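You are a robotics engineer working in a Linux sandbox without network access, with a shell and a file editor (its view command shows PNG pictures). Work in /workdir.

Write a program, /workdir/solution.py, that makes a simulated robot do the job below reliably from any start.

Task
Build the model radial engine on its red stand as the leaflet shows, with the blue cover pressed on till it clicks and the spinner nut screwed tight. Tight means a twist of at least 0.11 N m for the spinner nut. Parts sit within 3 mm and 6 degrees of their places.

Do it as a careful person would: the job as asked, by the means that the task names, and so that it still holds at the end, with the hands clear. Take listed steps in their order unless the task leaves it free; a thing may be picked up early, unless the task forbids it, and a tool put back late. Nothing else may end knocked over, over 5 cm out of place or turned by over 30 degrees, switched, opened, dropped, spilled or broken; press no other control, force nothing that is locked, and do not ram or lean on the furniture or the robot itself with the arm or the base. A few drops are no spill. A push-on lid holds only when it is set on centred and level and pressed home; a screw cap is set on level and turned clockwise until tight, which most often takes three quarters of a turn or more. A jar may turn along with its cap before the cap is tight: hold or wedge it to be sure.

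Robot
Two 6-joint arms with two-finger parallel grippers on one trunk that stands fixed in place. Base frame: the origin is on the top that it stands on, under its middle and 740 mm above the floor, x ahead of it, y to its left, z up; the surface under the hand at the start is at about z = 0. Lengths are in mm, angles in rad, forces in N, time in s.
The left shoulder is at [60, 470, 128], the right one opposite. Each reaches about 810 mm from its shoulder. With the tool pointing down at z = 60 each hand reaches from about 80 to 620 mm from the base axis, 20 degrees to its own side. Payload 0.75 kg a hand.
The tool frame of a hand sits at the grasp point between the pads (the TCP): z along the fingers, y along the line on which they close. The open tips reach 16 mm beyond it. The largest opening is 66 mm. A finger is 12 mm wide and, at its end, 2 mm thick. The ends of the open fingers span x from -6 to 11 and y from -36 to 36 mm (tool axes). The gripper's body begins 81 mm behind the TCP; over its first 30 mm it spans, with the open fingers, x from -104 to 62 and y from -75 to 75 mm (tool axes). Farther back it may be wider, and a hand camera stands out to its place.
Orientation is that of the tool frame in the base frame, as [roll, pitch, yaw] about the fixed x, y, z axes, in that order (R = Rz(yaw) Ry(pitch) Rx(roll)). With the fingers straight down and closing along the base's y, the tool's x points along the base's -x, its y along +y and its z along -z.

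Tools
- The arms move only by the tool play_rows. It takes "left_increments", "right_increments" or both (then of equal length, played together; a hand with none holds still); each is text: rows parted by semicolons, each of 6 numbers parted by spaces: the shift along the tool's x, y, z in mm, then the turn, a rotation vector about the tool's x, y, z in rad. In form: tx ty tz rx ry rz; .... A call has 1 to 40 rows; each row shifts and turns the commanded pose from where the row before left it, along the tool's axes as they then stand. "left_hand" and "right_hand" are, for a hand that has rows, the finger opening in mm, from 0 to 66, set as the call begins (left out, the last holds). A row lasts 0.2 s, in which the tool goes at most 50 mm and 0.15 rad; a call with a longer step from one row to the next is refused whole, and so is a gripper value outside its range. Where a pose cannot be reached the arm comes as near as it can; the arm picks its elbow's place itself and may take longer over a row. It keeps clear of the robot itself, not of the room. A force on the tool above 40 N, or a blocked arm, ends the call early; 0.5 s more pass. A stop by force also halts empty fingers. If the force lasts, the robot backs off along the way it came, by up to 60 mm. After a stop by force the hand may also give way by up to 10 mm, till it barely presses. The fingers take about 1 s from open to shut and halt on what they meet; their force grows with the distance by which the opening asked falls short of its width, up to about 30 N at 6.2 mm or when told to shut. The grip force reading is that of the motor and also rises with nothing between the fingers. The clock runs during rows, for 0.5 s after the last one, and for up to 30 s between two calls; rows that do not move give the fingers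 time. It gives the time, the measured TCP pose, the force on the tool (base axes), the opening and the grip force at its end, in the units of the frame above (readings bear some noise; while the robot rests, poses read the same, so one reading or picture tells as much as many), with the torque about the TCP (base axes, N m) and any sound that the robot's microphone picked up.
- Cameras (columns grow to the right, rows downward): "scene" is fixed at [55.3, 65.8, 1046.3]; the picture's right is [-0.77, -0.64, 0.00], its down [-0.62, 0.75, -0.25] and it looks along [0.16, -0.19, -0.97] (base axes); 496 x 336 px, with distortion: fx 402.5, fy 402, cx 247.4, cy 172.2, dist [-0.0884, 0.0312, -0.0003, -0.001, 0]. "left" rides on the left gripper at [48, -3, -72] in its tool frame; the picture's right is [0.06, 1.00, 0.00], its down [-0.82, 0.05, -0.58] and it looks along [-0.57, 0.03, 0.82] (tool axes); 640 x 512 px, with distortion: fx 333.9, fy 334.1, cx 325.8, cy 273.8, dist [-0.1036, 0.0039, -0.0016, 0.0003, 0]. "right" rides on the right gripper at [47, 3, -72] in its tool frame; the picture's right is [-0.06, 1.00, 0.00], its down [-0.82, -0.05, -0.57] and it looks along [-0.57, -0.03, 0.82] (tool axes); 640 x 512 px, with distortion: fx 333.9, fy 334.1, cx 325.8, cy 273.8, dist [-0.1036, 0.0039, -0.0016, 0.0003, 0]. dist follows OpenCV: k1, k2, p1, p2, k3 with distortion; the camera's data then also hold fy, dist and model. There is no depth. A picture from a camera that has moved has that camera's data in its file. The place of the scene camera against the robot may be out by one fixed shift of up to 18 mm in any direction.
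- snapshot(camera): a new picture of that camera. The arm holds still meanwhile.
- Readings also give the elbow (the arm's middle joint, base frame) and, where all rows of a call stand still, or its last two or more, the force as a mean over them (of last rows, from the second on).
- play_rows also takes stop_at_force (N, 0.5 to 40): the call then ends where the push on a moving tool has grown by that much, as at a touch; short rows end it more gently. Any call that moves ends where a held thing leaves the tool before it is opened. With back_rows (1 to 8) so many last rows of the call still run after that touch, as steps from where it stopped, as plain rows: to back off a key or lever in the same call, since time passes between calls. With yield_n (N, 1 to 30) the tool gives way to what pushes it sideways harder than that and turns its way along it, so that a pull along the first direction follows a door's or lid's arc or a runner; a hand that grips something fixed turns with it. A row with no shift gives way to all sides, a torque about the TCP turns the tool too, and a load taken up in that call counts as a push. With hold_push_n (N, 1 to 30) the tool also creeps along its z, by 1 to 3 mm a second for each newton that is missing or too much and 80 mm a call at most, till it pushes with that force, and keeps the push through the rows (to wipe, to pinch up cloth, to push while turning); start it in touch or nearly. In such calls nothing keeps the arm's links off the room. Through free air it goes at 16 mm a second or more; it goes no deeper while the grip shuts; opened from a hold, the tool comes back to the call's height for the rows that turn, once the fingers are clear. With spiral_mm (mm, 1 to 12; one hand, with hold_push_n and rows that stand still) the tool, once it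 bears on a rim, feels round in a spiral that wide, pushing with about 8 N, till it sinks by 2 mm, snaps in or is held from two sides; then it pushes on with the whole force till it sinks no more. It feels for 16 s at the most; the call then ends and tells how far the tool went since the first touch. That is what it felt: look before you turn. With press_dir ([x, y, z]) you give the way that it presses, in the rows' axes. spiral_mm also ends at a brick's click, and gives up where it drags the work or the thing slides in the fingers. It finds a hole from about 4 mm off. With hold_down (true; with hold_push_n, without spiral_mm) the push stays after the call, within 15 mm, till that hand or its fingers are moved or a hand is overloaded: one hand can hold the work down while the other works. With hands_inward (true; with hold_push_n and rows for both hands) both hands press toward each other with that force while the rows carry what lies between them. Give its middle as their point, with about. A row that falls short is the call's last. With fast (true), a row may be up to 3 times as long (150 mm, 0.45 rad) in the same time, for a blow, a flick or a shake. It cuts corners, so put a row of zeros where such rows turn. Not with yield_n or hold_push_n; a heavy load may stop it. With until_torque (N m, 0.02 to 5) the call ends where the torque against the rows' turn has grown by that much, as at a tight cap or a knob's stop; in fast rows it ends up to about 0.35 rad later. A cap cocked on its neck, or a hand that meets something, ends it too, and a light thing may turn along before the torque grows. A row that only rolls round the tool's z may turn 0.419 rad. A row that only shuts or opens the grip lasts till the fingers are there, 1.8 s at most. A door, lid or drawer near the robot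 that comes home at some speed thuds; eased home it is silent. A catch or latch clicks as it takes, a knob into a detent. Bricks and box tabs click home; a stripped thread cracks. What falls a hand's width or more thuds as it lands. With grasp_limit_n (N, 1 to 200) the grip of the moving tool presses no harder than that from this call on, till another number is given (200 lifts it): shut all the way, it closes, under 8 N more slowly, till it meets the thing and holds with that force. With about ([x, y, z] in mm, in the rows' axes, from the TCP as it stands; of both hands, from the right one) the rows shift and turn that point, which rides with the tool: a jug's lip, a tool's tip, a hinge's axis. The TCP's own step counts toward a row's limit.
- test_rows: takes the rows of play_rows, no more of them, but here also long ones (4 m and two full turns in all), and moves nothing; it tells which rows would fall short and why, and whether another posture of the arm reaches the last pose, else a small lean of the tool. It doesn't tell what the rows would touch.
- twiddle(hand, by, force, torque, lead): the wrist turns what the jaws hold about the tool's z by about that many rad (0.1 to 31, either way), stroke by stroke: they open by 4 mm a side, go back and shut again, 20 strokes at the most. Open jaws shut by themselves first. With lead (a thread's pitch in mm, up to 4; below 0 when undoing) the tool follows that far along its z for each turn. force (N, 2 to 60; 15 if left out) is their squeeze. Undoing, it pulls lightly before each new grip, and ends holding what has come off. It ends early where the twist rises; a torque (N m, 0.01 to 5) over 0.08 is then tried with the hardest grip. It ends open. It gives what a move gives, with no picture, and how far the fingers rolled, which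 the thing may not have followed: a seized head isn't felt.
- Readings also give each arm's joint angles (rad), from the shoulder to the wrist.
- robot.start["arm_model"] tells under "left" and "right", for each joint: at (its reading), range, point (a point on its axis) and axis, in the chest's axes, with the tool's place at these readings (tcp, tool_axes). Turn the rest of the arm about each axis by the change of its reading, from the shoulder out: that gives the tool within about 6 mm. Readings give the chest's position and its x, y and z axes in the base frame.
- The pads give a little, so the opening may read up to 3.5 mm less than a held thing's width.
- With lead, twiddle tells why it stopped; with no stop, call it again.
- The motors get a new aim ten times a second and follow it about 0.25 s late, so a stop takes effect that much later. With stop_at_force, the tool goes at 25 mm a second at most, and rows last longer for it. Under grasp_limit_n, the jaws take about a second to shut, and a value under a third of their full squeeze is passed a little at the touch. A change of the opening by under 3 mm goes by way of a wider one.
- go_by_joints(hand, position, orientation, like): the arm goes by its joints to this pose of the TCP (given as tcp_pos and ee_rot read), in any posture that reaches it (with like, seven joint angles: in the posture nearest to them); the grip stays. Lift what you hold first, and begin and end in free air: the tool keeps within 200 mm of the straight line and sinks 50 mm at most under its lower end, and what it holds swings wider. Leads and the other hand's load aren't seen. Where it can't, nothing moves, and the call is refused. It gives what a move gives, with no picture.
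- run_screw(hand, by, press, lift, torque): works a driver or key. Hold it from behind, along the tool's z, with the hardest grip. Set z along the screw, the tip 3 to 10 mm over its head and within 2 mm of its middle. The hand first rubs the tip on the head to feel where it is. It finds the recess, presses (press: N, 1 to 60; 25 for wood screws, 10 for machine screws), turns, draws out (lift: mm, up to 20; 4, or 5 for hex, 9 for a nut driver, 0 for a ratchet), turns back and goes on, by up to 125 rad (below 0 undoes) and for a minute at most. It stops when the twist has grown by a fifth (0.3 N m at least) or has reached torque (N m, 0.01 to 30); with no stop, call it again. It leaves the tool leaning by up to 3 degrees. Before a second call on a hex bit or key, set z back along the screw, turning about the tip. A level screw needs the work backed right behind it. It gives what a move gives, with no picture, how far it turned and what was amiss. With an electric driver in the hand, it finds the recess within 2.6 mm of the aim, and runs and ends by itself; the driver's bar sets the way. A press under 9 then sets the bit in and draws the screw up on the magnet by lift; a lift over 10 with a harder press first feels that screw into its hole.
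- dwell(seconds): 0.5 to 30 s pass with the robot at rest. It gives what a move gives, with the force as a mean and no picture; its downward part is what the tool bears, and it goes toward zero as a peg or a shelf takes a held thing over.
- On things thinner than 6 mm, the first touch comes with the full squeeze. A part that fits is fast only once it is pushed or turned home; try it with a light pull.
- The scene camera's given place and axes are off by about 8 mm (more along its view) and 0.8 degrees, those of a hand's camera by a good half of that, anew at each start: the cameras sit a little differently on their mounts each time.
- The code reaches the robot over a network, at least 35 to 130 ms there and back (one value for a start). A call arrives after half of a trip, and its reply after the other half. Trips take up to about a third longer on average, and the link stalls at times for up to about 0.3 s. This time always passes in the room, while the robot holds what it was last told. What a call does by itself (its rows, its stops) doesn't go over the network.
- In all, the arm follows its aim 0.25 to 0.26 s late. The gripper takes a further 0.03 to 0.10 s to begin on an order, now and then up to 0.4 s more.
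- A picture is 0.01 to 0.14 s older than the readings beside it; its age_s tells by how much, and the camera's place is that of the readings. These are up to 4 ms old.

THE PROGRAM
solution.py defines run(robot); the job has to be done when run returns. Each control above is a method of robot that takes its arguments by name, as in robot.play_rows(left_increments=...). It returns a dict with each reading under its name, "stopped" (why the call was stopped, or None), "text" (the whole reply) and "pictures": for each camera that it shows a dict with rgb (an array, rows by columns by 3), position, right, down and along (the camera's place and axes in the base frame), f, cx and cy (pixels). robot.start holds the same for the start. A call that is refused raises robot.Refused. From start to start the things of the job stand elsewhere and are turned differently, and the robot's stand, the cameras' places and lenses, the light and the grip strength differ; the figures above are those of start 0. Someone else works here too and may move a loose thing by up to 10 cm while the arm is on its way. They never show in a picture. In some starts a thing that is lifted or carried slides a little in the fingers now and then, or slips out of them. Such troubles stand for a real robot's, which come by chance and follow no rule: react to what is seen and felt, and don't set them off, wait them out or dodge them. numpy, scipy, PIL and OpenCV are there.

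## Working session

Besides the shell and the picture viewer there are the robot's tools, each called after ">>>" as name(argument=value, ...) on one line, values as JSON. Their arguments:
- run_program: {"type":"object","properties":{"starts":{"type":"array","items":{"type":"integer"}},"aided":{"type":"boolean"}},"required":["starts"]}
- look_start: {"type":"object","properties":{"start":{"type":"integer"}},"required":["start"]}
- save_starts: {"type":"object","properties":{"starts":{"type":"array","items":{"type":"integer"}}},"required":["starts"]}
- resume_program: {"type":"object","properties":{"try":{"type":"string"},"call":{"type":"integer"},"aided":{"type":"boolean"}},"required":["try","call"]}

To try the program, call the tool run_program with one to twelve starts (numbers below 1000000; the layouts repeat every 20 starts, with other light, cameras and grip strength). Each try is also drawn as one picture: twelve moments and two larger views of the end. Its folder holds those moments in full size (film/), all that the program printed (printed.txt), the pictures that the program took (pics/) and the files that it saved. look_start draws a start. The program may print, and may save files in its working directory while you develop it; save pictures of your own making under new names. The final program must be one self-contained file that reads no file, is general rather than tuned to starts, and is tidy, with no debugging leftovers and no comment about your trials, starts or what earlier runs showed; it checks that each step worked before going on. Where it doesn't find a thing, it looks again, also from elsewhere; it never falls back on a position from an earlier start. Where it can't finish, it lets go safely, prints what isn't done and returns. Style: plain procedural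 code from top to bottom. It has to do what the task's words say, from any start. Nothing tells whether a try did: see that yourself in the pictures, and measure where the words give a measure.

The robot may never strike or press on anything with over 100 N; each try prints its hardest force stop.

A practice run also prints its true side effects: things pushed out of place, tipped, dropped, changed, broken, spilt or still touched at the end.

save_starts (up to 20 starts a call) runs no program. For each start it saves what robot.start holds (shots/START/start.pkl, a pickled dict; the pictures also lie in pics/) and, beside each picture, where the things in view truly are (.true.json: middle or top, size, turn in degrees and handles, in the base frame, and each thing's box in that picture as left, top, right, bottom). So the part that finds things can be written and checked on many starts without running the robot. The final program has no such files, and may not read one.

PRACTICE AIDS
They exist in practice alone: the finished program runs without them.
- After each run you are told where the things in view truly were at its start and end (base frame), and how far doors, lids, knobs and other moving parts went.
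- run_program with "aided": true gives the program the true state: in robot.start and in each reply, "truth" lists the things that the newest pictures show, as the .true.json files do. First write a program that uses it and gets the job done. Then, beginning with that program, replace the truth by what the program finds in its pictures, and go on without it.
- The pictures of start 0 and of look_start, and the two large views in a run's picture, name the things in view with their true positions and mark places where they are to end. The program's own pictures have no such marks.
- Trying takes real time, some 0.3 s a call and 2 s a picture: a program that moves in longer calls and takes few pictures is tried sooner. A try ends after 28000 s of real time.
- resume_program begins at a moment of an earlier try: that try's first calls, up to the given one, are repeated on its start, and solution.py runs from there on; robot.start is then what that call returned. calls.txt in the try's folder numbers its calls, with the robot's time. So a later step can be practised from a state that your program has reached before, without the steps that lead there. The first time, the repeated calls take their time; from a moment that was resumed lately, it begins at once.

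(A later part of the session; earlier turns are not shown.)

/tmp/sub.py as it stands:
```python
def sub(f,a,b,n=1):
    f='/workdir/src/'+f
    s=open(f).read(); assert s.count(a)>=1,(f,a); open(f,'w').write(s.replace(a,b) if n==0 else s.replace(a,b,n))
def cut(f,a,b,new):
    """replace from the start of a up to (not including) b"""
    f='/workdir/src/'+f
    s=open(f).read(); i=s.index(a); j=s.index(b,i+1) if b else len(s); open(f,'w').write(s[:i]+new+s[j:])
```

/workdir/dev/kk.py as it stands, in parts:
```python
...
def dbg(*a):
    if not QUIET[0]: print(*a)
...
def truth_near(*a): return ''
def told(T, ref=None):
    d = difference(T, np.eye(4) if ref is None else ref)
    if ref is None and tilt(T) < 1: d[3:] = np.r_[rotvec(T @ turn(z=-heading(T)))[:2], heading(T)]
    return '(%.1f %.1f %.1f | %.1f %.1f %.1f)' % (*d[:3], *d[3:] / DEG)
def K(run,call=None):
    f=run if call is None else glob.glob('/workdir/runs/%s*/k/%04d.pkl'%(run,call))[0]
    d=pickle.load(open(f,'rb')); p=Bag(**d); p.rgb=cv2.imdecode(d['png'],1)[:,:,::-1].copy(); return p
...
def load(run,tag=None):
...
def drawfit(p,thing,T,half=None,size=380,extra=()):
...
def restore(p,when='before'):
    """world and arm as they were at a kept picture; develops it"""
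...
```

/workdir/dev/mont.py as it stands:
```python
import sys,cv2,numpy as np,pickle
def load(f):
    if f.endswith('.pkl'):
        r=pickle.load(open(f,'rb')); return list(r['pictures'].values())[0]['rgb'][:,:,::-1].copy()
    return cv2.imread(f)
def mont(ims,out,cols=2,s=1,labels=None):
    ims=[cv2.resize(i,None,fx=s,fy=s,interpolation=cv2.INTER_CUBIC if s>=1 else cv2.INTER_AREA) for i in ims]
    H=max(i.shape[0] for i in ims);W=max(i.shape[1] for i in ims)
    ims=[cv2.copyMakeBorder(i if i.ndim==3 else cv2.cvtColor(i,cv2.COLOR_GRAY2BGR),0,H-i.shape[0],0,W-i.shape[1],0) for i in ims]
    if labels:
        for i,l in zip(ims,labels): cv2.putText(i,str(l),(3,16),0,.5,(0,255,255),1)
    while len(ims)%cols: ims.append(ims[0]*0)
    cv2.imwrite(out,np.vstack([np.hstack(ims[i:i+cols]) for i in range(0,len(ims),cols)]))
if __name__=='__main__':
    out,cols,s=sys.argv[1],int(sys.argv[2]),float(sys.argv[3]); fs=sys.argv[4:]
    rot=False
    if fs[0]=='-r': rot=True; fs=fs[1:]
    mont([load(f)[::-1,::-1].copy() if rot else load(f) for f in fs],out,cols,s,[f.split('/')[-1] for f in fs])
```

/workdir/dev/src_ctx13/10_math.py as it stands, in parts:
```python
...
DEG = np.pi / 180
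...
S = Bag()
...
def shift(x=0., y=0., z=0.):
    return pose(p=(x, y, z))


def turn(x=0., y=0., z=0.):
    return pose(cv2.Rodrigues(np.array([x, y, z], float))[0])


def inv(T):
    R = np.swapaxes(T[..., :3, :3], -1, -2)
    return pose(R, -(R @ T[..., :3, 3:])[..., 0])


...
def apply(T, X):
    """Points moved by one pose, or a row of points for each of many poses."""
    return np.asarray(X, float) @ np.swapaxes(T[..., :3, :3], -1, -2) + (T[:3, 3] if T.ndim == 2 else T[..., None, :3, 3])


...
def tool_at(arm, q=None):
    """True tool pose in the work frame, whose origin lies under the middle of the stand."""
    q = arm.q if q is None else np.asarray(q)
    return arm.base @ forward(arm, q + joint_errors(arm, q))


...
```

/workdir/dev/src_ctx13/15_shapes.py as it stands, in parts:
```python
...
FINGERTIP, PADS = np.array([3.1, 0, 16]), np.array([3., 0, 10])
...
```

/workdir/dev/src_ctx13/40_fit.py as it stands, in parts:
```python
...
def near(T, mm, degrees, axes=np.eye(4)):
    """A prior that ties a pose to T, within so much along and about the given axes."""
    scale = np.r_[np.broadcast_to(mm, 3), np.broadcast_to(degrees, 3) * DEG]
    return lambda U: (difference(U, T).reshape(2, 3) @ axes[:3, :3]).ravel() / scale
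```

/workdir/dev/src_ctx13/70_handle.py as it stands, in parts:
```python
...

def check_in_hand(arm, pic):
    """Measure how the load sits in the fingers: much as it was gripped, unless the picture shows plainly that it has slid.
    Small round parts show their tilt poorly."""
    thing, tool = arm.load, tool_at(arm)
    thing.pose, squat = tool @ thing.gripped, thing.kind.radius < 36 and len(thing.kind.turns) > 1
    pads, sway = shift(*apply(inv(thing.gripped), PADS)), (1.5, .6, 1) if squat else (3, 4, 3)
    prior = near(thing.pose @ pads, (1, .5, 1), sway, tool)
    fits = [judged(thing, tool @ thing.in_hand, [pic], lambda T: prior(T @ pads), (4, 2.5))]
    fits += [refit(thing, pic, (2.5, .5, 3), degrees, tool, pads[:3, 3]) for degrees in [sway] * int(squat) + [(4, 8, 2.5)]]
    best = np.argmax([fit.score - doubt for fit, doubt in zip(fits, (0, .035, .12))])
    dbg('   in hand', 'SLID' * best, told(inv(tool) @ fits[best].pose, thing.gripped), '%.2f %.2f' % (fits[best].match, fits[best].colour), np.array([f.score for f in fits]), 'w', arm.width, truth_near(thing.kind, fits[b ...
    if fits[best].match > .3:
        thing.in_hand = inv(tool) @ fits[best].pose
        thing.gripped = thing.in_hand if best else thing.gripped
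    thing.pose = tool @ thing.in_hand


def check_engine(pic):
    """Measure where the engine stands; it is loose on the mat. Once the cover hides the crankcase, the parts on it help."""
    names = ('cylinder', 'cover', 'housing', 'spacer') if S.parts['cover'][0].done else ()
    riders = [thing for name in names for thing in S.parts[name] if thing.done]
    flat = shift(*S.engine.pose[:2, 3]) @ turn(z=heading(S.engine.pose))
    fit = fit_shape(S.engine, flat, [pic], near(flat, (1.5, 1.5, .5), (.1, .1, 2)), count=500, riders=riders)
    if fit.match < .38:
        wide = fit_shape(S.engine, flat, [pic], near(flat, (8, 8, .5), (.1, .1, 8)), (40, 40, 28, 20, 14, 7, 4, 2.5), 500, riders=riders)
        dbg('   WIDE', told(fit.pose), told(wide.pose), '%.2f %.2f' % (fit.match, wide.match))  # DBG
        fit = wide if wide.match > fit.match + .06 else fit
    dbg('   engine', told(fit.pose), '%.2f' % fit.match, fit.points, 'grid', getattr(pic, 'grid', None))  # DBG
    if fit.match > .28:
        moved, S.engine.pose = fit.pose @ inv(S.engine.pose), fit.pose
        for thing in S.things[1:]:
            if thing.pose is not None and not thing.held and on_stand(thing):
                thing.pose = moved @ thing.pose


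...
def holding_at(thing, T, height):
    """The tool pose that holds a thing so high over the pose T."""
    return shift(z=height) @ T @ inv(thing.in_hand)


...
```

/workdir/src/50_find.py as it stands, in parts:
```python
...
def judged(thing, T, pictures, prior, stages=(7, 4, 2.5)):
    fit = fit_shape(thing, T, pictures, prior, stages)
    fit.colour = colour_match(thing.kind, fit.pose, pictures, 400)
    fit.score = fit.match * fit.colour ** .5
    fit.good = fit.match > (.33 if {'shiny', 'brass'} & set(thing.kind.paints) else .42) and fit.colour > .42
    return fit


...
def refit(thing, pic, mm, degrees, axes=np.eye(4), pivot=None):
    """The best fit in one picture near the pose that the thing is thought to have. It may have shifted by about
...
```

```bash
cd /workdir; cat > /tmp/e.py <<'E'
exec(open('/tmp/sub.py').read())
cut('70_handle.py','def check_in_hand','def check_engine','''def swung_fit(thing, pic, tool, pads):
    """The best fit of a load that has swung far about the line between the pads."""
    fits = []
    for angle in (-60, -40, -20, 20, 40, 60):
        thing.pose = tool @ shift(*PADS) @ turn(y=angle * DEG) @ shift(*-PADS) @ thing.gripped
        fits.append(refit(thing, pic, (3.5, .5, 3.5), (5, 8, 4), tool, pads[:3, 3]))
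    return max(fits, key=lambda fit: fit.score)


def check_in_hand(arm, pic):
    """Measure how the load sits in the fingers: much as it was gripped, unless the picture shows plainly that it has slid.
    Small round parts show their tilt poorly. False if the load shows in the picture but no pose fits it."""
    thing, tool = arm.load, tool_at(arm)
    thing.pose, squat = tool @ thing.gripped, thing.kind.radius < 36 and len(thing.kind.turns) > 1
    pads, sway = shift(*apply(inv(thing.gripped), PADS)), (1.5, .6, 1) if squat else (3, 4, 3)
    prior = near(thing.pose @ pads, (1, .5, 1), sway, tool)
    fits = [judged(thing, tool @ thing.in_hand, [pic], lambda T: prior(T @ pads), (4, 2.5))]
    fits += [refit(thing, pic, (2.5, .5, 3), degrees, tool, pads[:3, 3]) for degrees in [sway] * int(squat) + [(4, 8, 2.5)]]
    doubts = [0, .035, .12][:len(fits)]
    if max(fit.match for fit in fits) < .42:
        fits.append(swung_fit(thing, pic, tool, pads))
        doubts.append(.1 if fits[-1].match > .42 else np.inf)
    best = np.argmax([fit.score - doubt for fit, doubt in zip(fits, doubts)])
    dbg('   in hand', 'SLID' * best, told(inv(tool) @ fits[best].pose, thing.gripped), '%.2f %.2f' % (fits[best].match, fits[best].colour), np.array([f.score for f in fits]), 'w', arm.width, truth_near(thing.kind, fits[best].pose))  # DBG
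    if fits[best].match > .3:
        thing.in_hand = inv(tool) @ fits[best].pose
        thing.gripped = thing.in_hand if best else thing.gripped
    thing.pose = tool @ thing.in_hand
    return fits[best].match > .3 or not fits[0].points


''')
E
python3 /tmp/e.py; cat > /tmp/g.py <<'E'
exec(open('/workdir/dev/kk.py').read())
import time
ims=[];lab=[]
for run,c in [('039_start235',212),('039_start235',224),('039_start235',227),('039_start235',231),('030_start144',158),('031_start154',530),('031_start159',292),('032_start164',187),('032_start178',343),('035_start217',656),('035_start218',103),('039_start237',342)]:
    p=K(run,c); arm=restore(p); t=time.time(); print(run,c,end=' ')
    r=check_in_hand(arm,p); print('   ->',r,'%.1fs'%(time.time()-t))
    ims.append(drawfit(p,arm.load,arm.load.pose,half=150)); lab.append('%s %d'%(run[-3:],c))
mont(ims,'/workdir/v/a.png',4,1,lab)
E
./py /tmp/g.py
```

```text
039_start235 212    in hand SLIDSLID (1.0 -0.0 14.9 | 11.2 59.1 -3.1) 0.60 0.90 [0.1  0.16 0.57] w 21.8 
   -> True 2.0s
039_start235 224    in hand SLIDSLID (-0.2 0.1 13.2 | 13.2 54.4 -3.6) 0.57 0.87 [0.09 0.18 0.53] w 21.8 
   -> True 2.2s
039_start235 227    in hand SLID (2.6 0.3 7.8 | -0.9 35.6 -1.2) 0.21 0.76 [0.1  0.19 0.39] w 21.8 
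   -> False 2.0s
039_start235 231    in hand SLIDSLID (5.8 -0.7 9.9 | 5.7 57.0 -0.1) 0.42 0.88 [0.1  0.22 0.39] w 21.8 
   -> True 2.1s
030_start144 158    in hand SLIDSLID (0.5 0.9 15.1 | -4.7 44.9 -2.2) 0.58 0.63 [0.14 0.22 0.46] w 21.8 
   -> True 1.6s
031_start154 530    in hand SLIDSLIDSLID (4.7 0.2 -1.2 | 1.8 -50.8 -1.5) 0.55 0.94 [0.11 0.23 0.29 0.54] w 21.8 
   -> True 1.6s
031_start159 292    in hand  (0.1 0.1 -1.3 | 2.7 0.6 1.2) 0.40 0.78 [0.35 0.38 0.43] w 55.5 
   -> True 1.6s
032_start164 187    in hand SLID (-1.5 0.8 -4.9 | -1.0 -13.5 -3.4) 0.37 0.47 [0.   0.26 0.27] w 22.0 
   -> True 1.2s
032_start178 343    in hand SLID (0.1 0.1 12.3 | -9.6 35.5 0.7) 0.57 0.70 [0.15 0.48] w 21.6 
   -> True 0.3s
035_start217 656    in hand SLID (-5.2 0.8 7.9 | -0.0 0.2 0.4) 0.27 0.98 [0.22 0.27 0.33 0.35] w 25.6 
   -> False 1.3s
035_start218 103    in hand  (0.2 -0.1 -0.4 | -0.6 1.7 -0.8) 0.00 0.82 [0. 0. 0.] w 22.0 
   -> True 0.4s
039_start237 342    in hand  (0.4 -0.0 -0.4 | -0.1 0.5 0.8) 0.39 0.79 [0.35 0.35 0.41] w 22.2 
   -> True 1.8s
```

View /workdir/v/a.png

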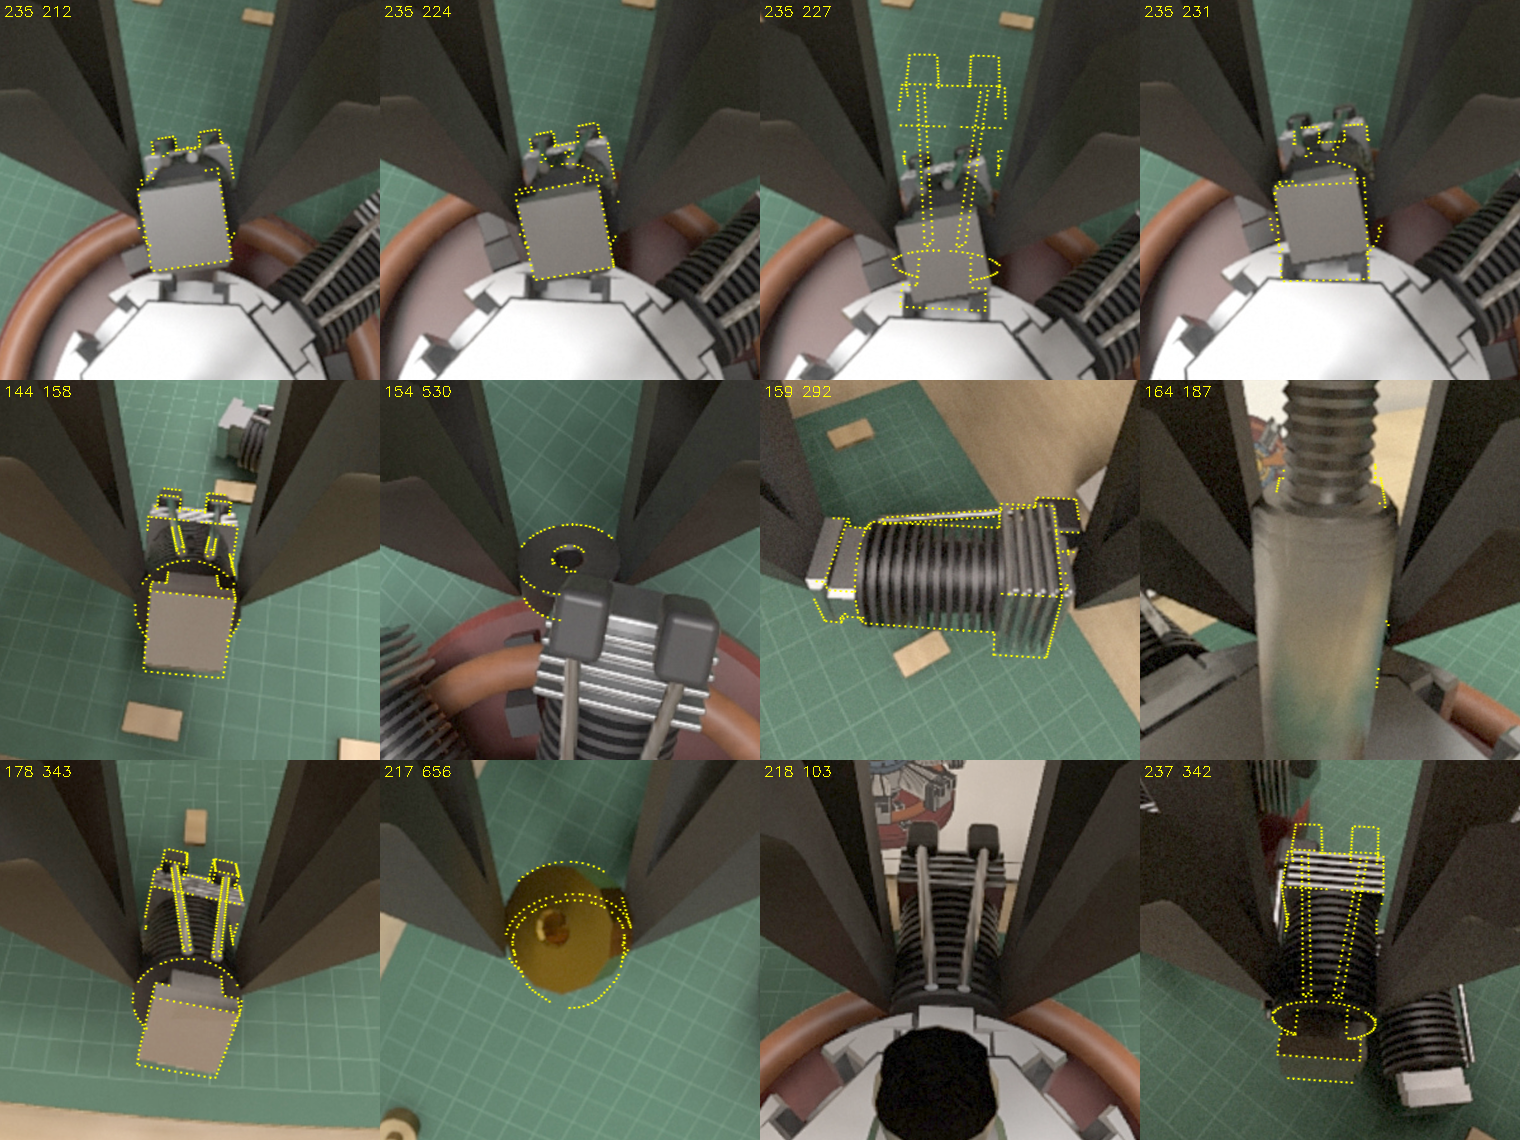

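```bash
cd /workdir; cat > /tmp/e.py <<'E'
exec(open('/tmp/sub.py').read())
cut('70_handle.py','def swung_fit','def check_engine','''def swung_fit(thing, pic, tool):
    """The best fit of a load that has swung far about the line between the pads."""
    def fit_from(T):
        thing.pose = T
        return refit(thing, pic, (3.5, .5, 3.5), (8, 8, 4), tool, apply(inv(T) @ tool, PADS))

    fits = [fit_from(tool @ shift(*PADS) @ turn(y=angle * DEG) @ shift(*-PADS) @ thing.gripped) for angle in (-60, -40, -20, 20, 40, 60)]
    fits.append(fit_from(max(fits, key=lambda fit: fit.score).pose))
    return max(fits, key=lambda fit: fit.score)


def check_in_hand(arm, pic):
    """Measure how the load sits in the fingers: much as it was gripped, unless the picture shows plainly that it has slid.
    Small round parts show their tilt poorly. False if the load is in plain view but no pose fits it."""
    thing, tool = arm.load, tool_at(arm)
    thing.pose, squat = tool @ thing.gripped, thing.kind.radius < 36 and len(thing.kind.turns) > 1
    pads, sway = shift(*apply(inv(thing.gripped), PADS)), (1.5, .6, 1) if squat else (3, 4, 3)
    prior = near(thing.pose @ pads, (1, .5, 1), sway, tool)
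    fits = [judged(thing, tool @ thing.in_hand, [pic], lambda T: prior(T @ pads), (4, 2.5))]
    in_view, doubts = fits[0].points > 0, [0, .035, .12][:2 + squat]
    if in_view:
        fits += [refit(thing, pic, (2.5, .5, 3), degrees, tool, pads[:3, 3]) for degrees in [sway] * int(squat) + [(4, 8, 2.5)]]
    if in_view and max(fit.match for fit in fits) < .42:
        fits.append(swung_fit(thing, pic, tool))
        doubts.append(.1 if fits[-1].match > .42 else np.inf)
    best = np.argmax([fit.score - doubt for fit, doubt in zip(fits, doubts)])
    dbg('   in hand', 'SLID' * best, told(inv(tool) @ fits[best].pose, thing.gripped), '%.2f %.2f' % (fits[best].match, fits[best].colour), np.array([f.score for f in fits]), 'w', arm.width, truth_near(thing.kind, fits[best].pose))  # DBG
    if fits[best].match > .3:
        thing.in_hand = inv(tool) @ fits[best].pose
        thing.gripped = thing.in_hand if best else thing.gripped
    thing.pose = tool @ thing.in_hand
    return fits[best].match > .3 or not in_view


''')
sub('70_handle.py','''    check_in_hand(arm, pic)
    check_engine(pic)
    T = holding_at(thing, S.engine.pose @ goal, 0)
    if joints_for''','''    measured = check_in_hand(arm, pic)
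    check_engine(pic)
    T = holding_at(thing, S.engine.pose @ goal, 0)
    if not measured or joints_for''')
E
python3 /tmp/e.py; ./py /tmp/g.py
```

```text
039_start235 212    in hand SLIDSLID (1.0 -0.2 16.3 | 11.4 57.1 -3.3) 0.58 0.92 [0.1  0.16 0.55] w 21.8 
   -> True 2.3s
039_start235 224    in hand SLIDSLID (0.2 -0.1 14.6 | 12.8 52.4 -3.7) 0.57 0.88 [0.09 0.25 0.53] w 21.8 
   -> True 2.3s
039_start235 227    in hand SLID (6.2 -0.8 10.0 | -0.2 22.5 0.7) 0.21 0.77 [0.1  0.18 0.4 ] w 21.8 
   -> False 2.3s
039_start235 231    in hand SLIDSLID (-1.0 -0.1 13.9 | 13.6 50.8 -3.6) 0.56 0.88 [0.1  0.21 0.52] w 21.8 
   -> True 2.3s
030_start144 158    in hand SLIDSLID (0.5 0.9 15.1 | -4.7 44.9 -2.2) 0.58 0.63 [0.14 0.21 0.46] w 21.8 
   -> True 1.8s
031_start154 530    in hand SLIDSLIDSLID (4.7 0.2 -1.1 | 2.3 -50.9 -1.1) 0.54 0.94 [0.11 0.23 0.39 0.52] w 21.8 
   -> True 1.6s
031_start159 292    in hand  (0.1 0.1 -1.3 | 2.7 0.6 1.2) 0.40 0.78 [0.35 0.38] w 55.5 
   -> True 0.2s
032_start164 187    in hand  (0.0 0.0 0.0 | -0.0 0.0 -0.0) 0.00 0.44 [0.] w 22.0 
   -> True 0.0s
032_start178 343    in hand SLID (-1.6 0.1 11.5 | -9.0 31.2 0.0) 0.48 0.68 [0.15 0.39] w 21.6 
   -> True 0.3s
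035_start217 656    in hand SLID (-5.2 0.8 7.9 | -0.0 0.2 0.4) 0.27 0.98 [0.22 0.27 0.33 0.36] w 25.6 
   -> False 1.6s
035_start218 103    in hand  (0.2 -0.1 -0.4 | -0.6 1.7 -0.8) 0.00 0.82 [0.] w 22.0 
   -> True 0.0s
039_start237 342    in hand SLIDSLID (-8.2 -0.7 -0.5 | 0.6 61.7 4.8) 0.56 0.81 [0.35 0.35 0.51] w 22.2 
   -> True 2.0s
```

```bash
cd /workdir; cat > /tmp/g.py <<'E'
exec(open('/workdir/dev/kk.py').read())
import time
ims=[];lab=[]
for run,c in [('039_start237',342),('039_start237',342),('039_start237',339),('039_start237',339),('039_start235',227),('039_start235',227),('035_start217',653),('031_start159',295)]:
    p=K(run,c); arm=restore(p); t=time.time(); print(run,c,end=' ')
    r=check_in_hand(arm,p)
    ims.append(drawfit(p,arm.load,arm.load.pose,half=150)); lab.append('%s %d'%(run[-3:],c))
mont(ims,'/workdir/v/a.png',4,1,lab)
E
./py /tmp/g.py; grep -n -B6 -A6 "^\[339 " runs/039_start237/dbg.txt | cut -c1-180
```

```text
039_start237 342    in hand SLIDSLID (-4.2 0.1 -5.2 | -0.3 62.0 -2.3) 0.56 0.80 [0.35 0.35 0.5 ] w 22.2 
039_start237 342    in hand SLIDSLID (-5.6 1.0 -3.2 | -6.4 56.9 -9.6) 0.60 0.74 [0.35 0.35 0.52] w 22.2 
039_start237 339    in hand  (1.1 0.1 -1.3 | -1.0 1.5 0.7) 0.40 0.80 [0.36 0.39] w 22.2 
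039_start237 339    in hand  (1.1 0.1 -1.3 | -1.0 1.5 0.7) 0.40 0.80 [0.36 0.39] w 22.2 
039_start235 227    in hand SLIDSLID (-1.0 0.0 14.4 | 13.2 51.2 -3.8) 0.57 0.89 [0.1  0.27 0.53] w 21.8 
039_start235 227    in hand SLIDSLID (0.1 -0.1 13.3 | 13.9 56.0 -3.4) 0.56 0.86 [0.1  0.2  0.52] w 21.8 
035_start217 653    in hand SLIDSLIDSLID (7.5 -0.2 -0.5 | 6.6 63.1 5.2) 0.43 0.88 [0.29 0.3  0.37 0.41] w 25.6 
031_start159 295    in hand  (-0.1 0.1 -1.7 | 2.5 -0.5 0.4) 0.42 0.71 [0.36 0.38] w 55.5 
194-[322  546]    unsettled [-1.31  1.41 -5.61  0.92  0.03 -0.09]
195-[328  553]    place finned cylinder (43.8 108.1 23.9 | -1.0 2.0 -133.8) moved (2.4 -9.7 0.9 | -0.7 2.1 16.1) 0.49 0.82 
196-[328  553] MOVE left finned cylinder (43.9 108.1 23.0 | -0.0 0.0 -133.8) park (40.0 120.0 23.0 | 0.0 0.0 -150.0) 3.3 grip (-4.9 0.0 11.0 | 0.0 -0.0 0.0)
197-[331  557]    place finned cylinder (44.1 108.1 24.5 | 0.8 3.2 -134.4) moved (0.3 0.0 1.5 | 0.8 3.2 -0.6) 0.44 0.86 
198-[334  561]    at grip [0.36 0.34 0.13]
199-[335  563]    shut 22.2 23.9
200:[339  567]    in hand  (0.9 0.0 -1.1 | -0.4 1.1 0.8) 0.40 0.80 [0.35 0.37] w 22.2 
201-[342  571]    in hand  (0.5 -0.0 -0.5 | -0.5 0.6 0.8) 0.38 0.78 [0.33 0.34] w 22.2 
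202-[349  580]    place finned cylinder (36.3 117.6 24.2 | -5.5 -0.3 -151.1) moved (-5.2 -1.6 1.2 | -5.5 -0.4 -0.9) 0.45 0.83 
203-[349  580] MOVE right finned cylinder (36.3 117.8 23.0 | -0.0 -0.0 -151.0) seat 1.3 grip (-0.7 0.0 8.8 | 0.0 24.0 0.0)
204-[353  595]    place finned cylinder (36.8 116.9 22.3 | -1.6 2.3 -149.4) moved (0.4 -0.9 -0.7 | -1.6 2.4 1.6) 0.31 0.86 
205-[353  595] TROUBLE the finned cylinder is not where it was 
206-[361  611]   spot finned cylinder [-75.22 150.81  37.39] 0.70 0.68 0.87 (-74.0 152.9 23.4 | -0.7 -0.2 -90.1)
```

View /workdir/v/a.png

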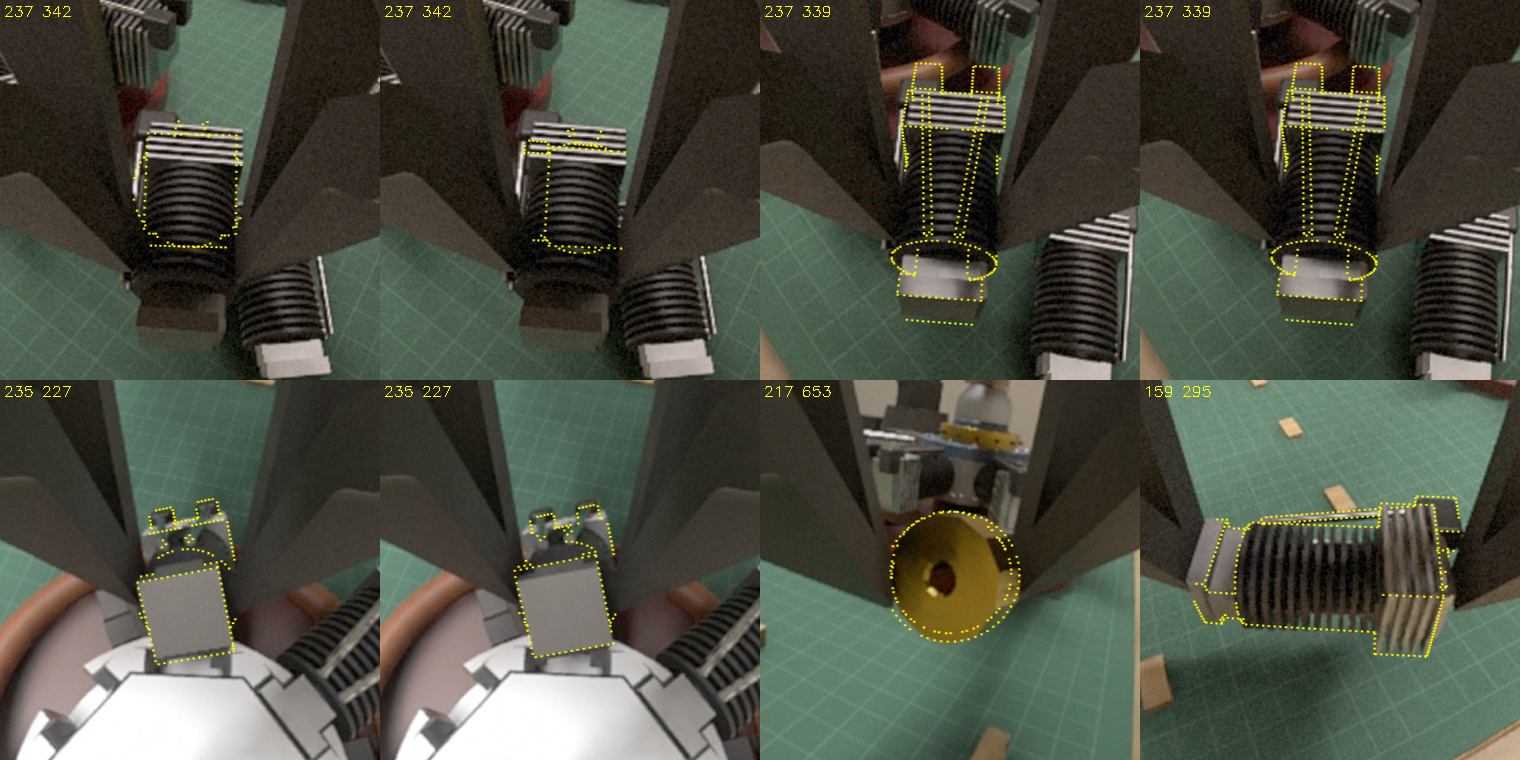

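```bash
cd /workdir; cat > /tmp/e.py <<'E'
exec(open('/tmp/sub.py').read())
sub('70_handle.py','if in_view and max(fit.match for fit in fits) < .42:','if in_view and fits[0].match < .3 and max(fit.match for fit in fits) < .45:')
E
python3 /tmp/e.py; sed -n '/STATE spacer/,$p' runs/039_start251/dbg.txt | cut -c1-190 | head -70; cat src/75_nut.py
```

```text
[454  785] STATE spacer 0 cpu 78
[454  785] MOVE left hub spacer (-150.0 -128.2 17.9 | -0.0 -0.0 -0.4) seat 1.4 grip (8.4 0.0 17.1 | 0.0 20.0 0.0)
[457  796]    place hub spacer (-150.5 -127.8 17.3 | 0.6 2.3 90.1) moved (-0.5 0.3 -0.7 | 0.6 2.3 0.5) 0.70 0.75 
[461  802]    at grip [ 0.58 -0.37 -0.59]
[462  804]    shut 21.5 30.6
[466  809]    in hand  (-0.1 0.3 -0.2 | -0.0 0.3 0.0) 0.60 0.77 [0.52 0.52 0.54] w 21.5 
[470  823]    in hand  (-0.0 0.1 -0.2 | 0.4 -0.1 0.1) 0.66 0.91 [0.63 0.63 0.72] w 21.5 
[470  823]    engine (0.8 -0.0 0.7 | -0.1 -0.3 0.1) 0.59 653 grid [ 1.37 -0.32  0.01 -0.02  0.15 -0.05]
[472  826]    lined up 1 [-0.1   0.16]
[472  826]    over gate [ 0.07  0.04 22.22]
[473  828]    by arm [-0.14 -0.7  10.91]
[475  830]    in hand  (-0.2 0.2 -0.1 | -0.2 -0.1 -0.0) 0.63 0.93 [0.61 0.61 0.63] w 21.5 
[475  830]    engine (0.8 0.2 1.0 | 0.0 -0.3 0.1) 0.59 646 grid [ 1.23 -0.4  -0.3  -0.01  0.13  0.01]
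[475  830]    gate 16.2 [-0.36 -1.   10.03]
[476  832]    down [ 0.47 -0.46 -0.97]
[481  839]    engine (0.2 -0.0 1.0 | -0.0 -0.0 0.0) 0.61 803 grid [ 1.29 -0.34  0.17 -0.03  0.13 -0.03]
[481  839]    ON hub spacer (-0.0 0.2 5.3 | -1.2 -3.9 0.2) 0.54 0.82 [0.49 0.51] 
[481  839] TROUBLE the hub spacer is not on its seat 
[481  839] MOVE left hub spacer (0.4 -0.3 125.1 | 0.0 0.0 -179.8) seat 1.4 grip (8.4 0.0 17.1 | 0.0 20.0 0.0)
[484  843]    engine (0.0 0.1 1.6 | -0.1 0.1 0.0) 0.58 878 grid [ 0.83 -0.53 -0.02 -0.03  0.11 -0.03]
[484  843]    place hub spacer (0.1 -1.0 121.4 | -3.4 0.7 150.4) moved (-0.4 -0.9 -4.2 | -3.4 0.6 0.1) 0.60 0.73 
[489  850]    unsettled [ 0.27 -0.71  1.5   0.03 -0.33 -0.13]
[489  850]    at grip [-1.08 -0.57  1.16]
[490  852]    shut 21.9 30.6
[494  857]    in hand  (-0.2 -0.2 1.0 | 1.2 -0.0 0.2) 0.60 0.83 [0.55 0.55 0.59] w 21.9 
[497  861]    in hand  (-0.5 0.3 1.0 | 0.3 -0.0 0.1) 0.60 0.91 [0.57 0.59 0.6 ] w 21.9 
[497  861]    engine (0.7 -0.1 0.6 | -0.0 -0.3 0.1) 0.59 643 grid [ 1.44 -0.63 -0.09 -0.02  0.18 -0.04]
[503  867]    lined up 5 [0.13 0.39]
[503  867]    over gate [-0.01 -0.32 20.92]
[504  870]    by arm [ 0.29 -0.12 14.18]
[505  871]    by arm [ 0.23 -0.65  9.71]
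[507  872]    in hand  (0.9 -0.3 -0.6 | -0.1 0.0 -0.0) 0.62 0.94 [0.6  0.61 0.66] w 21.9 
[507  872]    engine (0.8 -0.1 0.4 | -0.1 -0.3 0.1) 0.58 636 grid [ 1.4  -0.42 -0.04  0.03  0.18  0.03]
[507  872]    gate 16.2 [ 0.83  0.18 11.8 ]
[508  875]    down [ 1.25 -0.21  2.97]
[513  882]    engine (0.3 -0.0 1.0 | -0.0 -0.1 0.0) 0.62 832 grid [ 1.07 -0.43  0.03 -0.04  0.15  0.03]
[513  882]    ON hub spacer (0.2 0.1 6.7 | 1.1 0.0 0.1) 0.60 0.83 [0.54 0.53 0.56] 
[513  882] TROUBLE the hub spacer is not on its seat 
[513  882] MOVE left hub spacer (-0.1 0.0 126.5 | -0.0 -0.0 -179.9) seat 1.4 grip (8.4 0.0 17.1 | 0.0 20.0 0.0)
[516  887]    engine (0.1 0.1 1.3 | -0.1 0.0 0.0) 0.59 895 grid [ 0.79 -0.2   0.06 -0.07  0.06 -0.04]
[516  887]    place hub spacer (-0.3 0.2 130.3 | -2.4 -0.3 150.3) moved (-0.1 -0.0 3.4 | -2.4 -0.4 0.2) 0.60 0.66 
[518  891]    at grip [ 0.25 -0.46  0.22]
[519  893]    shut 5.3 30.8
[519  893] TROUBLE the fingers did not close on the hub spacer 
[521  897] MOVE left hub spacer (-0.3 0.4 130.3 | -0.0 -0.0 150.1) seat 1.4 grip (8.4 0.0 17.1 | 0.0 20.0 0.0)
[524  908]    engine (0.5 0.3 1.2 | -0.0 -0.1 0.0) 0.57 856 grid [ 0.63  0.14  0.46 -0.16  0.2  -0.11]
[524  908]    place hub spacer (0.7 0.4 129.0 | -1.5 -1.4 44.9) moved (0.9 -0.1 -1.1 | -1.6 -1.3 -0.2) 0.55 0.68 
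[527  913]    at grip [-0.03  0.63 -0.1 ]
[528  915]    shut 0.0 22.1
[528  915] TROUBLE the fingers did not close on the hub spacer 
[529  917] MOVE left hub spacer (0.6 0.5 129.0 | -0.0 -0.0 45.0) seat 1.5 grip (8.4 0.0 17.1 | 0.0 20.0 0.0)
[532  926]    engine (0.1 0.0 1.5 | -0.0 0.0 0.0) 0.59 870 grid [ 0.97 -0.14  0.12 -0.05  0.13 -0.  ]
[532  926]    place hub spacer (0.1 -0.1 130.4 | 0.3 -0.8 -150.0) moved (-0.5 -0.3 1.1 | 0.3 -1.0 -0.1) 0.51 0.76 
[537  933]    unsettled [ 0.12  0.3   2.49 -0.05 -0.13  0.2 ]
[537  933]    at grip [-1.13  0.19  2.24]
[538  934]    shut 5.1 31.3
[538  934] TROUBLE the fingers did not close on the hub spacer 
[540  939] MOVE left hub spacer (0.0 -0.1 130.4 | 0.0 -0.0 -149.9) seat 1.9 grip (8.4 0.0 17.1 | 0.0 20.0 0.0)
[543  950]    engine (0.0 0.4 1.7 | -0.1 0.0 0.1) 0.60 816 grid [ 0.38 -0.09  0.15 -0.07  0.11 -0.07]
[543  950]    place hub spacer (0.2 2.0 137.8 | -0.3 1.0 105.1) moved (0.4 1.6 7.1 | -0.2 1.0 0.0) 0.61 0.61 
[548  957]    unsettled [ 0.3  -1.14  1.15 -0.39 -0.01 -0.06]
[548  957]    at grip [-1.5  -0.03  0.68]
[549  958]    shut 0.0 22.9
[549  958] TROUBLE the fingers did not close on the hub spacer 
[550  961] MOVE left hub spacer (0.3 2.1 137.8 | -0.0 0.0 105.1) seat 3.4 grip (8.4 0.0 17.1 | 0.0 20.0 0.0)
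[554  973]    engine (0.3 0.1 1.2 | -0.0 -0.1 0.0) 0.61 834 grid [ 0.99 -0.4   0.05 -0.08  0.12 -0.06]
[554  973]    place hub spacer (-0.2 0.6 134.2 | 2.1 -3.7 179.6) moved (-0.5 -1.0 -3.1 | 2.1 -3.6 -0.4) 0.57 0.79 
[556  977]    at grip [-0.06 -0.4   0.01]
[557  979]    shut 0.0 23.6
[557  979] TROUBLE the fingers did not close on the hub spacer 


# ---------------------------------------------------------------- tightening

NUT_HOME, PITCH = 127.3, 1.
NUT_WIDTH, NUT_OPENING, STROKE = 25.5, 37., 2.7
TIGHT, WRIST_DRAG = .11, .05  # N m
SNUG, FIRM, SOLID = .7 * TIGHT, 1.25 * TIGHT, 2 * TIGHT
GRIP_POINT = np.array([0, 0, 13.])


def round_shaft(arm, height, roll):
    """The tool pose with the fingertips round the shaft at this height: upright, or leaning as little as the arm needs."""
    x, y = S.engine.pose[:2, 3]
    axis = np.cross(UP, unit((arm.shoulder - arm.stand - [x, y, 0]) * [1, 1, 0]))
    for lean in np.arange(0, 20, .25) * DEG:
        q = joints_for(arm, shift(x, y, height) @ turn(*axis * lean) @ upright() @ shift(z=-FINGERTIP[2]))
        if q[2] > .79:
            break
    return tool_at(arm, np.r_[q[:5], roll])


def press_cover():
    """Press the seated cover home with a fingertip on either side of its flange."""
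    arm, flange = nearer_arm(), S.kinds.ignition.seat[2, 3]
    take_turn(arm)
    roll = joints_for(arm, S.engine.pose @ shift(z=flange) @ upright(np.pi / 2 * -arm.side) @ TIP)[5]
    travel(arm, joints_for(arm, round_shaft(arm, SHAFT_TOP + HOVER, roll)), 53)
    check_engine(look(arm))
    glide(arm, round_shaft(arm, flange + 16, roll), 6)
    settle(arm, round_shaft(arm, flange + 16, roll), 1.5, 4, 2 * DEG)
    plunge(arm, round_shaft(arm, flange, roll), FINGERTIP)
    snap_on(arm, FINGERTIP)
    glide(arm, round_shaft(arm, SHAFT_TOP + HOVER, roll), 6)
    if not S.cover_fast:
        raise Trouble('the blue cover does not click')


def roll_to(arm, angle):
    """Turn the last joint alone."""
    last = np.linspace(arm.aim[5], angle, int(abs(angle - arm.aim[5]) / .41) + 2)[1:]
    return play(arm, [np.r_[arm.aim[:5], a] for a in last], rest=1)


def centre_on_nut(arm, height, roll):
    """Bring the open fingers round the shaft, their tips to this height."""
    settle(arm, round_shaft(arm, height, arm.q[5]), 3, 8, 3 * DEG, GRIP_POINT)
    roll_to(arm, roll)
    T = round_shaft(arm, height, roll)
    for _ in range(5):
        settle(arm, T, 2.5, 1.5, 1 * DEG, GRIP_POINT)
        line_up(arm, GRIP_POINT, apply(T, GRIP_POINT), .45)
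        dbg('   centred', difference(tool_at(arm), T) / [1, 1, 1, DEG, DEG, DEG])  # DBG
        if norm(apply(tool_at(arm), GRIP_POINT) - apply(T, GRIP_POINT)) < 2.8:
            return
    raise Trouble('the fingers do not get round the nut')


def nut_height(arm):
    """The height of the nut's underside, from a picture."""
    nut = S.parts['nut'][0]
    for _ in range(2):
        pic = look(arm)
        check_engine(pic)
        fit = refit(nut, pic, (.4, .4, 3), (1, 1, 1))
        dbg('   nut', told(inv(S.engine.pose) @ fit.pose), '%.2f %.2f' % (fit.match, fit.colour), truth_near(nut.kind, fit.pose))  # DBG
        if fit.good:
            height = (inv(S.engine.pose) @ fit.pose)[2, 3]
            nut.pose = S.engine.pose @ shift(z=height)
            return height
        roll_to(arm, -np.sign(arm.q[5]) * 1.2)
    nut.done = False
    lose(nut)
    raise Trouble('the nut is not on the shaft')


def spin_down(arm, high, low):
    """Run the nut down from one height to another with a light grip, in long strokes."""
    count = int((high - low) / PITCH * np.pi / STROKE) + 1
    roll = (high - low) / PITCH * np.pi / count
    for level in np.linspace(high, low, count + 1)[1:]:
        centre_on_nut(arm, level - .5, -roll)
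        set_grip(arm, 0, 3, grasp_limit_n=6)
        if abs(arm.width - NUT_WIDTH) < 2:
            roll_to(arm, roll)
        dbg('   stroke', level, apply(tool_at(arm), GRIP_POINT), arm.width, arm.squeeze, arm.twist)  # DBG
        set_grip(arm, NUT_OPENING, 2)


def wrench(arm, height):
    """A short stroke with the full grip, pressing so that the stand stays. Gives the twist that the nut has stood up to."""
    centre_on_nut(arm, height + 1.5, -.8)
    set_grip(arm, 0, 4, grasp_limit_n=200)
    bear_down(arm, 4, GRIP_POINT)
    twists = [0., 0.]
    while min(twists[-8:]) < SNUG and min(twists[-2:]) < SOLID and abs(arm.width - NUT_WIDTH) < 2:
        end, step = (1.2, .04) if twists[-1] > SNUG else (.8, .12)
        if arm.aim[5] > end or not roll_to(arm, arm.aim[5] + step):
            break
        twists.append((arm.twist + STIFFNESS[5] * (arm.aim[5] - arm.q[5]) / 1000) / 2 - WRIST_DRAG)
        dbg('   twist %.2f' % twists[-1], arm.twist, apply(tool_at(arm), GRIP_POINT), arm.width, arm.squeeze, 'lag', (arm.q - arm.aim) * 1e3)  # DBG
    relax(arm)
    set_grip(arm, NUT_OPENING, 2)
    return sorted(twists[-8:])[-2]


def tighten():
    """Long light strokes till the nut is nearly home, for they would drag the stand there; then short hard ones,
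    till it is solid or has been firm in two of them."""
    nut, arm = S.parts['nut'][0], nearer_arm()
    if not nut.done:
        mount('nut', 0)
    take_turn(arm)
    height = (inv(S.engine.pose) @ nut.pose)[2, 3]
    travel(arm, joints_for(arm, round_shaft(arm, SHAFT_TOP + HOVER, 0)), NUT_OPENING)
    nut_height(arm)
    glide(arm, round_shaft(arm, height + 22, 0), 6)
    centre_on_nut(arm, height + 22, 0)
    glide(arm, round_shaft(arm, height, 0), 4)
    if nut_height(arm) > nut.kind.seat[2, 3] - 1.3:
        spin_down(arm, nut.kind.seat[2, 3], NUT_HOME + .5)
    save_state('wrench')  # DBG
    twists = [0., 0.]
    for _ in range(18):
        height = nut_height(arm) - .7
        if height > NUT_HOME + 2.5:
            spin_down(arm, height, NUT_HOME + 1.3)
        else:
            twists.append(wrench(arm, max(height, NUT_HOME)))
        if twists[-1] > SOLID or sorted(twists)[-2] > FIRM:
            print('The nut has stood up to a twist of %.2f N m.' % max(twists))
            return glide(arm, round_shaft(arm, SHAFT_TOP + HOVER, arm.q[5]), 6)
    raise Trouble('the nut does not get tight')


def propeller_off(arm):
    """By what angle the propeller stands off its line in the leaflet, from a picture."""
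    propeller, pic = S.parts['propeller'][0], look(arm)
    check_engine(pic)
    fit = refit(propeller, pic, (.6, .6, 1), (1, 1, 10))
    dbg('   propeller', told(inv(S.engine.pose) @ fit.pose), '%.2f %.2f' % (fit.match, fit.colour), truth_near(propeller.kind, fit.pose))  # DBG
    if not fit.good:
        raise Trouble('the propeller does not show on the shaft')
    propeller.pose = fit.pose
    return wrap(heading(fit.pose) - heading(S.engine.pose) - np.pi / 2, np.pi)


def straighten():
    """Push the propeller's nearer blade round to its line with the side of an open finger."""
    arm = nearer_arm()

    def astride(angle, aside, height):
        return S.engine.pose @ turn(z=angle + arm.side * np.pi / 2) @ shift(90, aside, height) @ upright(np.pi) @ TIP

    for _ in range(4):
        travel(arm, joints_for(arm, astride(0, 0, 170)), OPEN)
        off = propeller_off(arm)
        if abs(off) < 2.5 * DEG:
            return
        glide(arm, astride(off, 0, 135), 7)
        glide(arm, astride(off, 0, 106), 5)
        glide(arm, astride(off, -21 * np.sign(off) * .8, 106), 4)
        glide(arm, astride(0, -21.5 * np.sign(off), 106), 2.5, rest=2)
        glide(arm, astride(0, 0, 106), 5)
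        glide(arm, astride(0, 0, 170), 7)
    raise Trouble('the propeller does not stand as in the leaflet')
```

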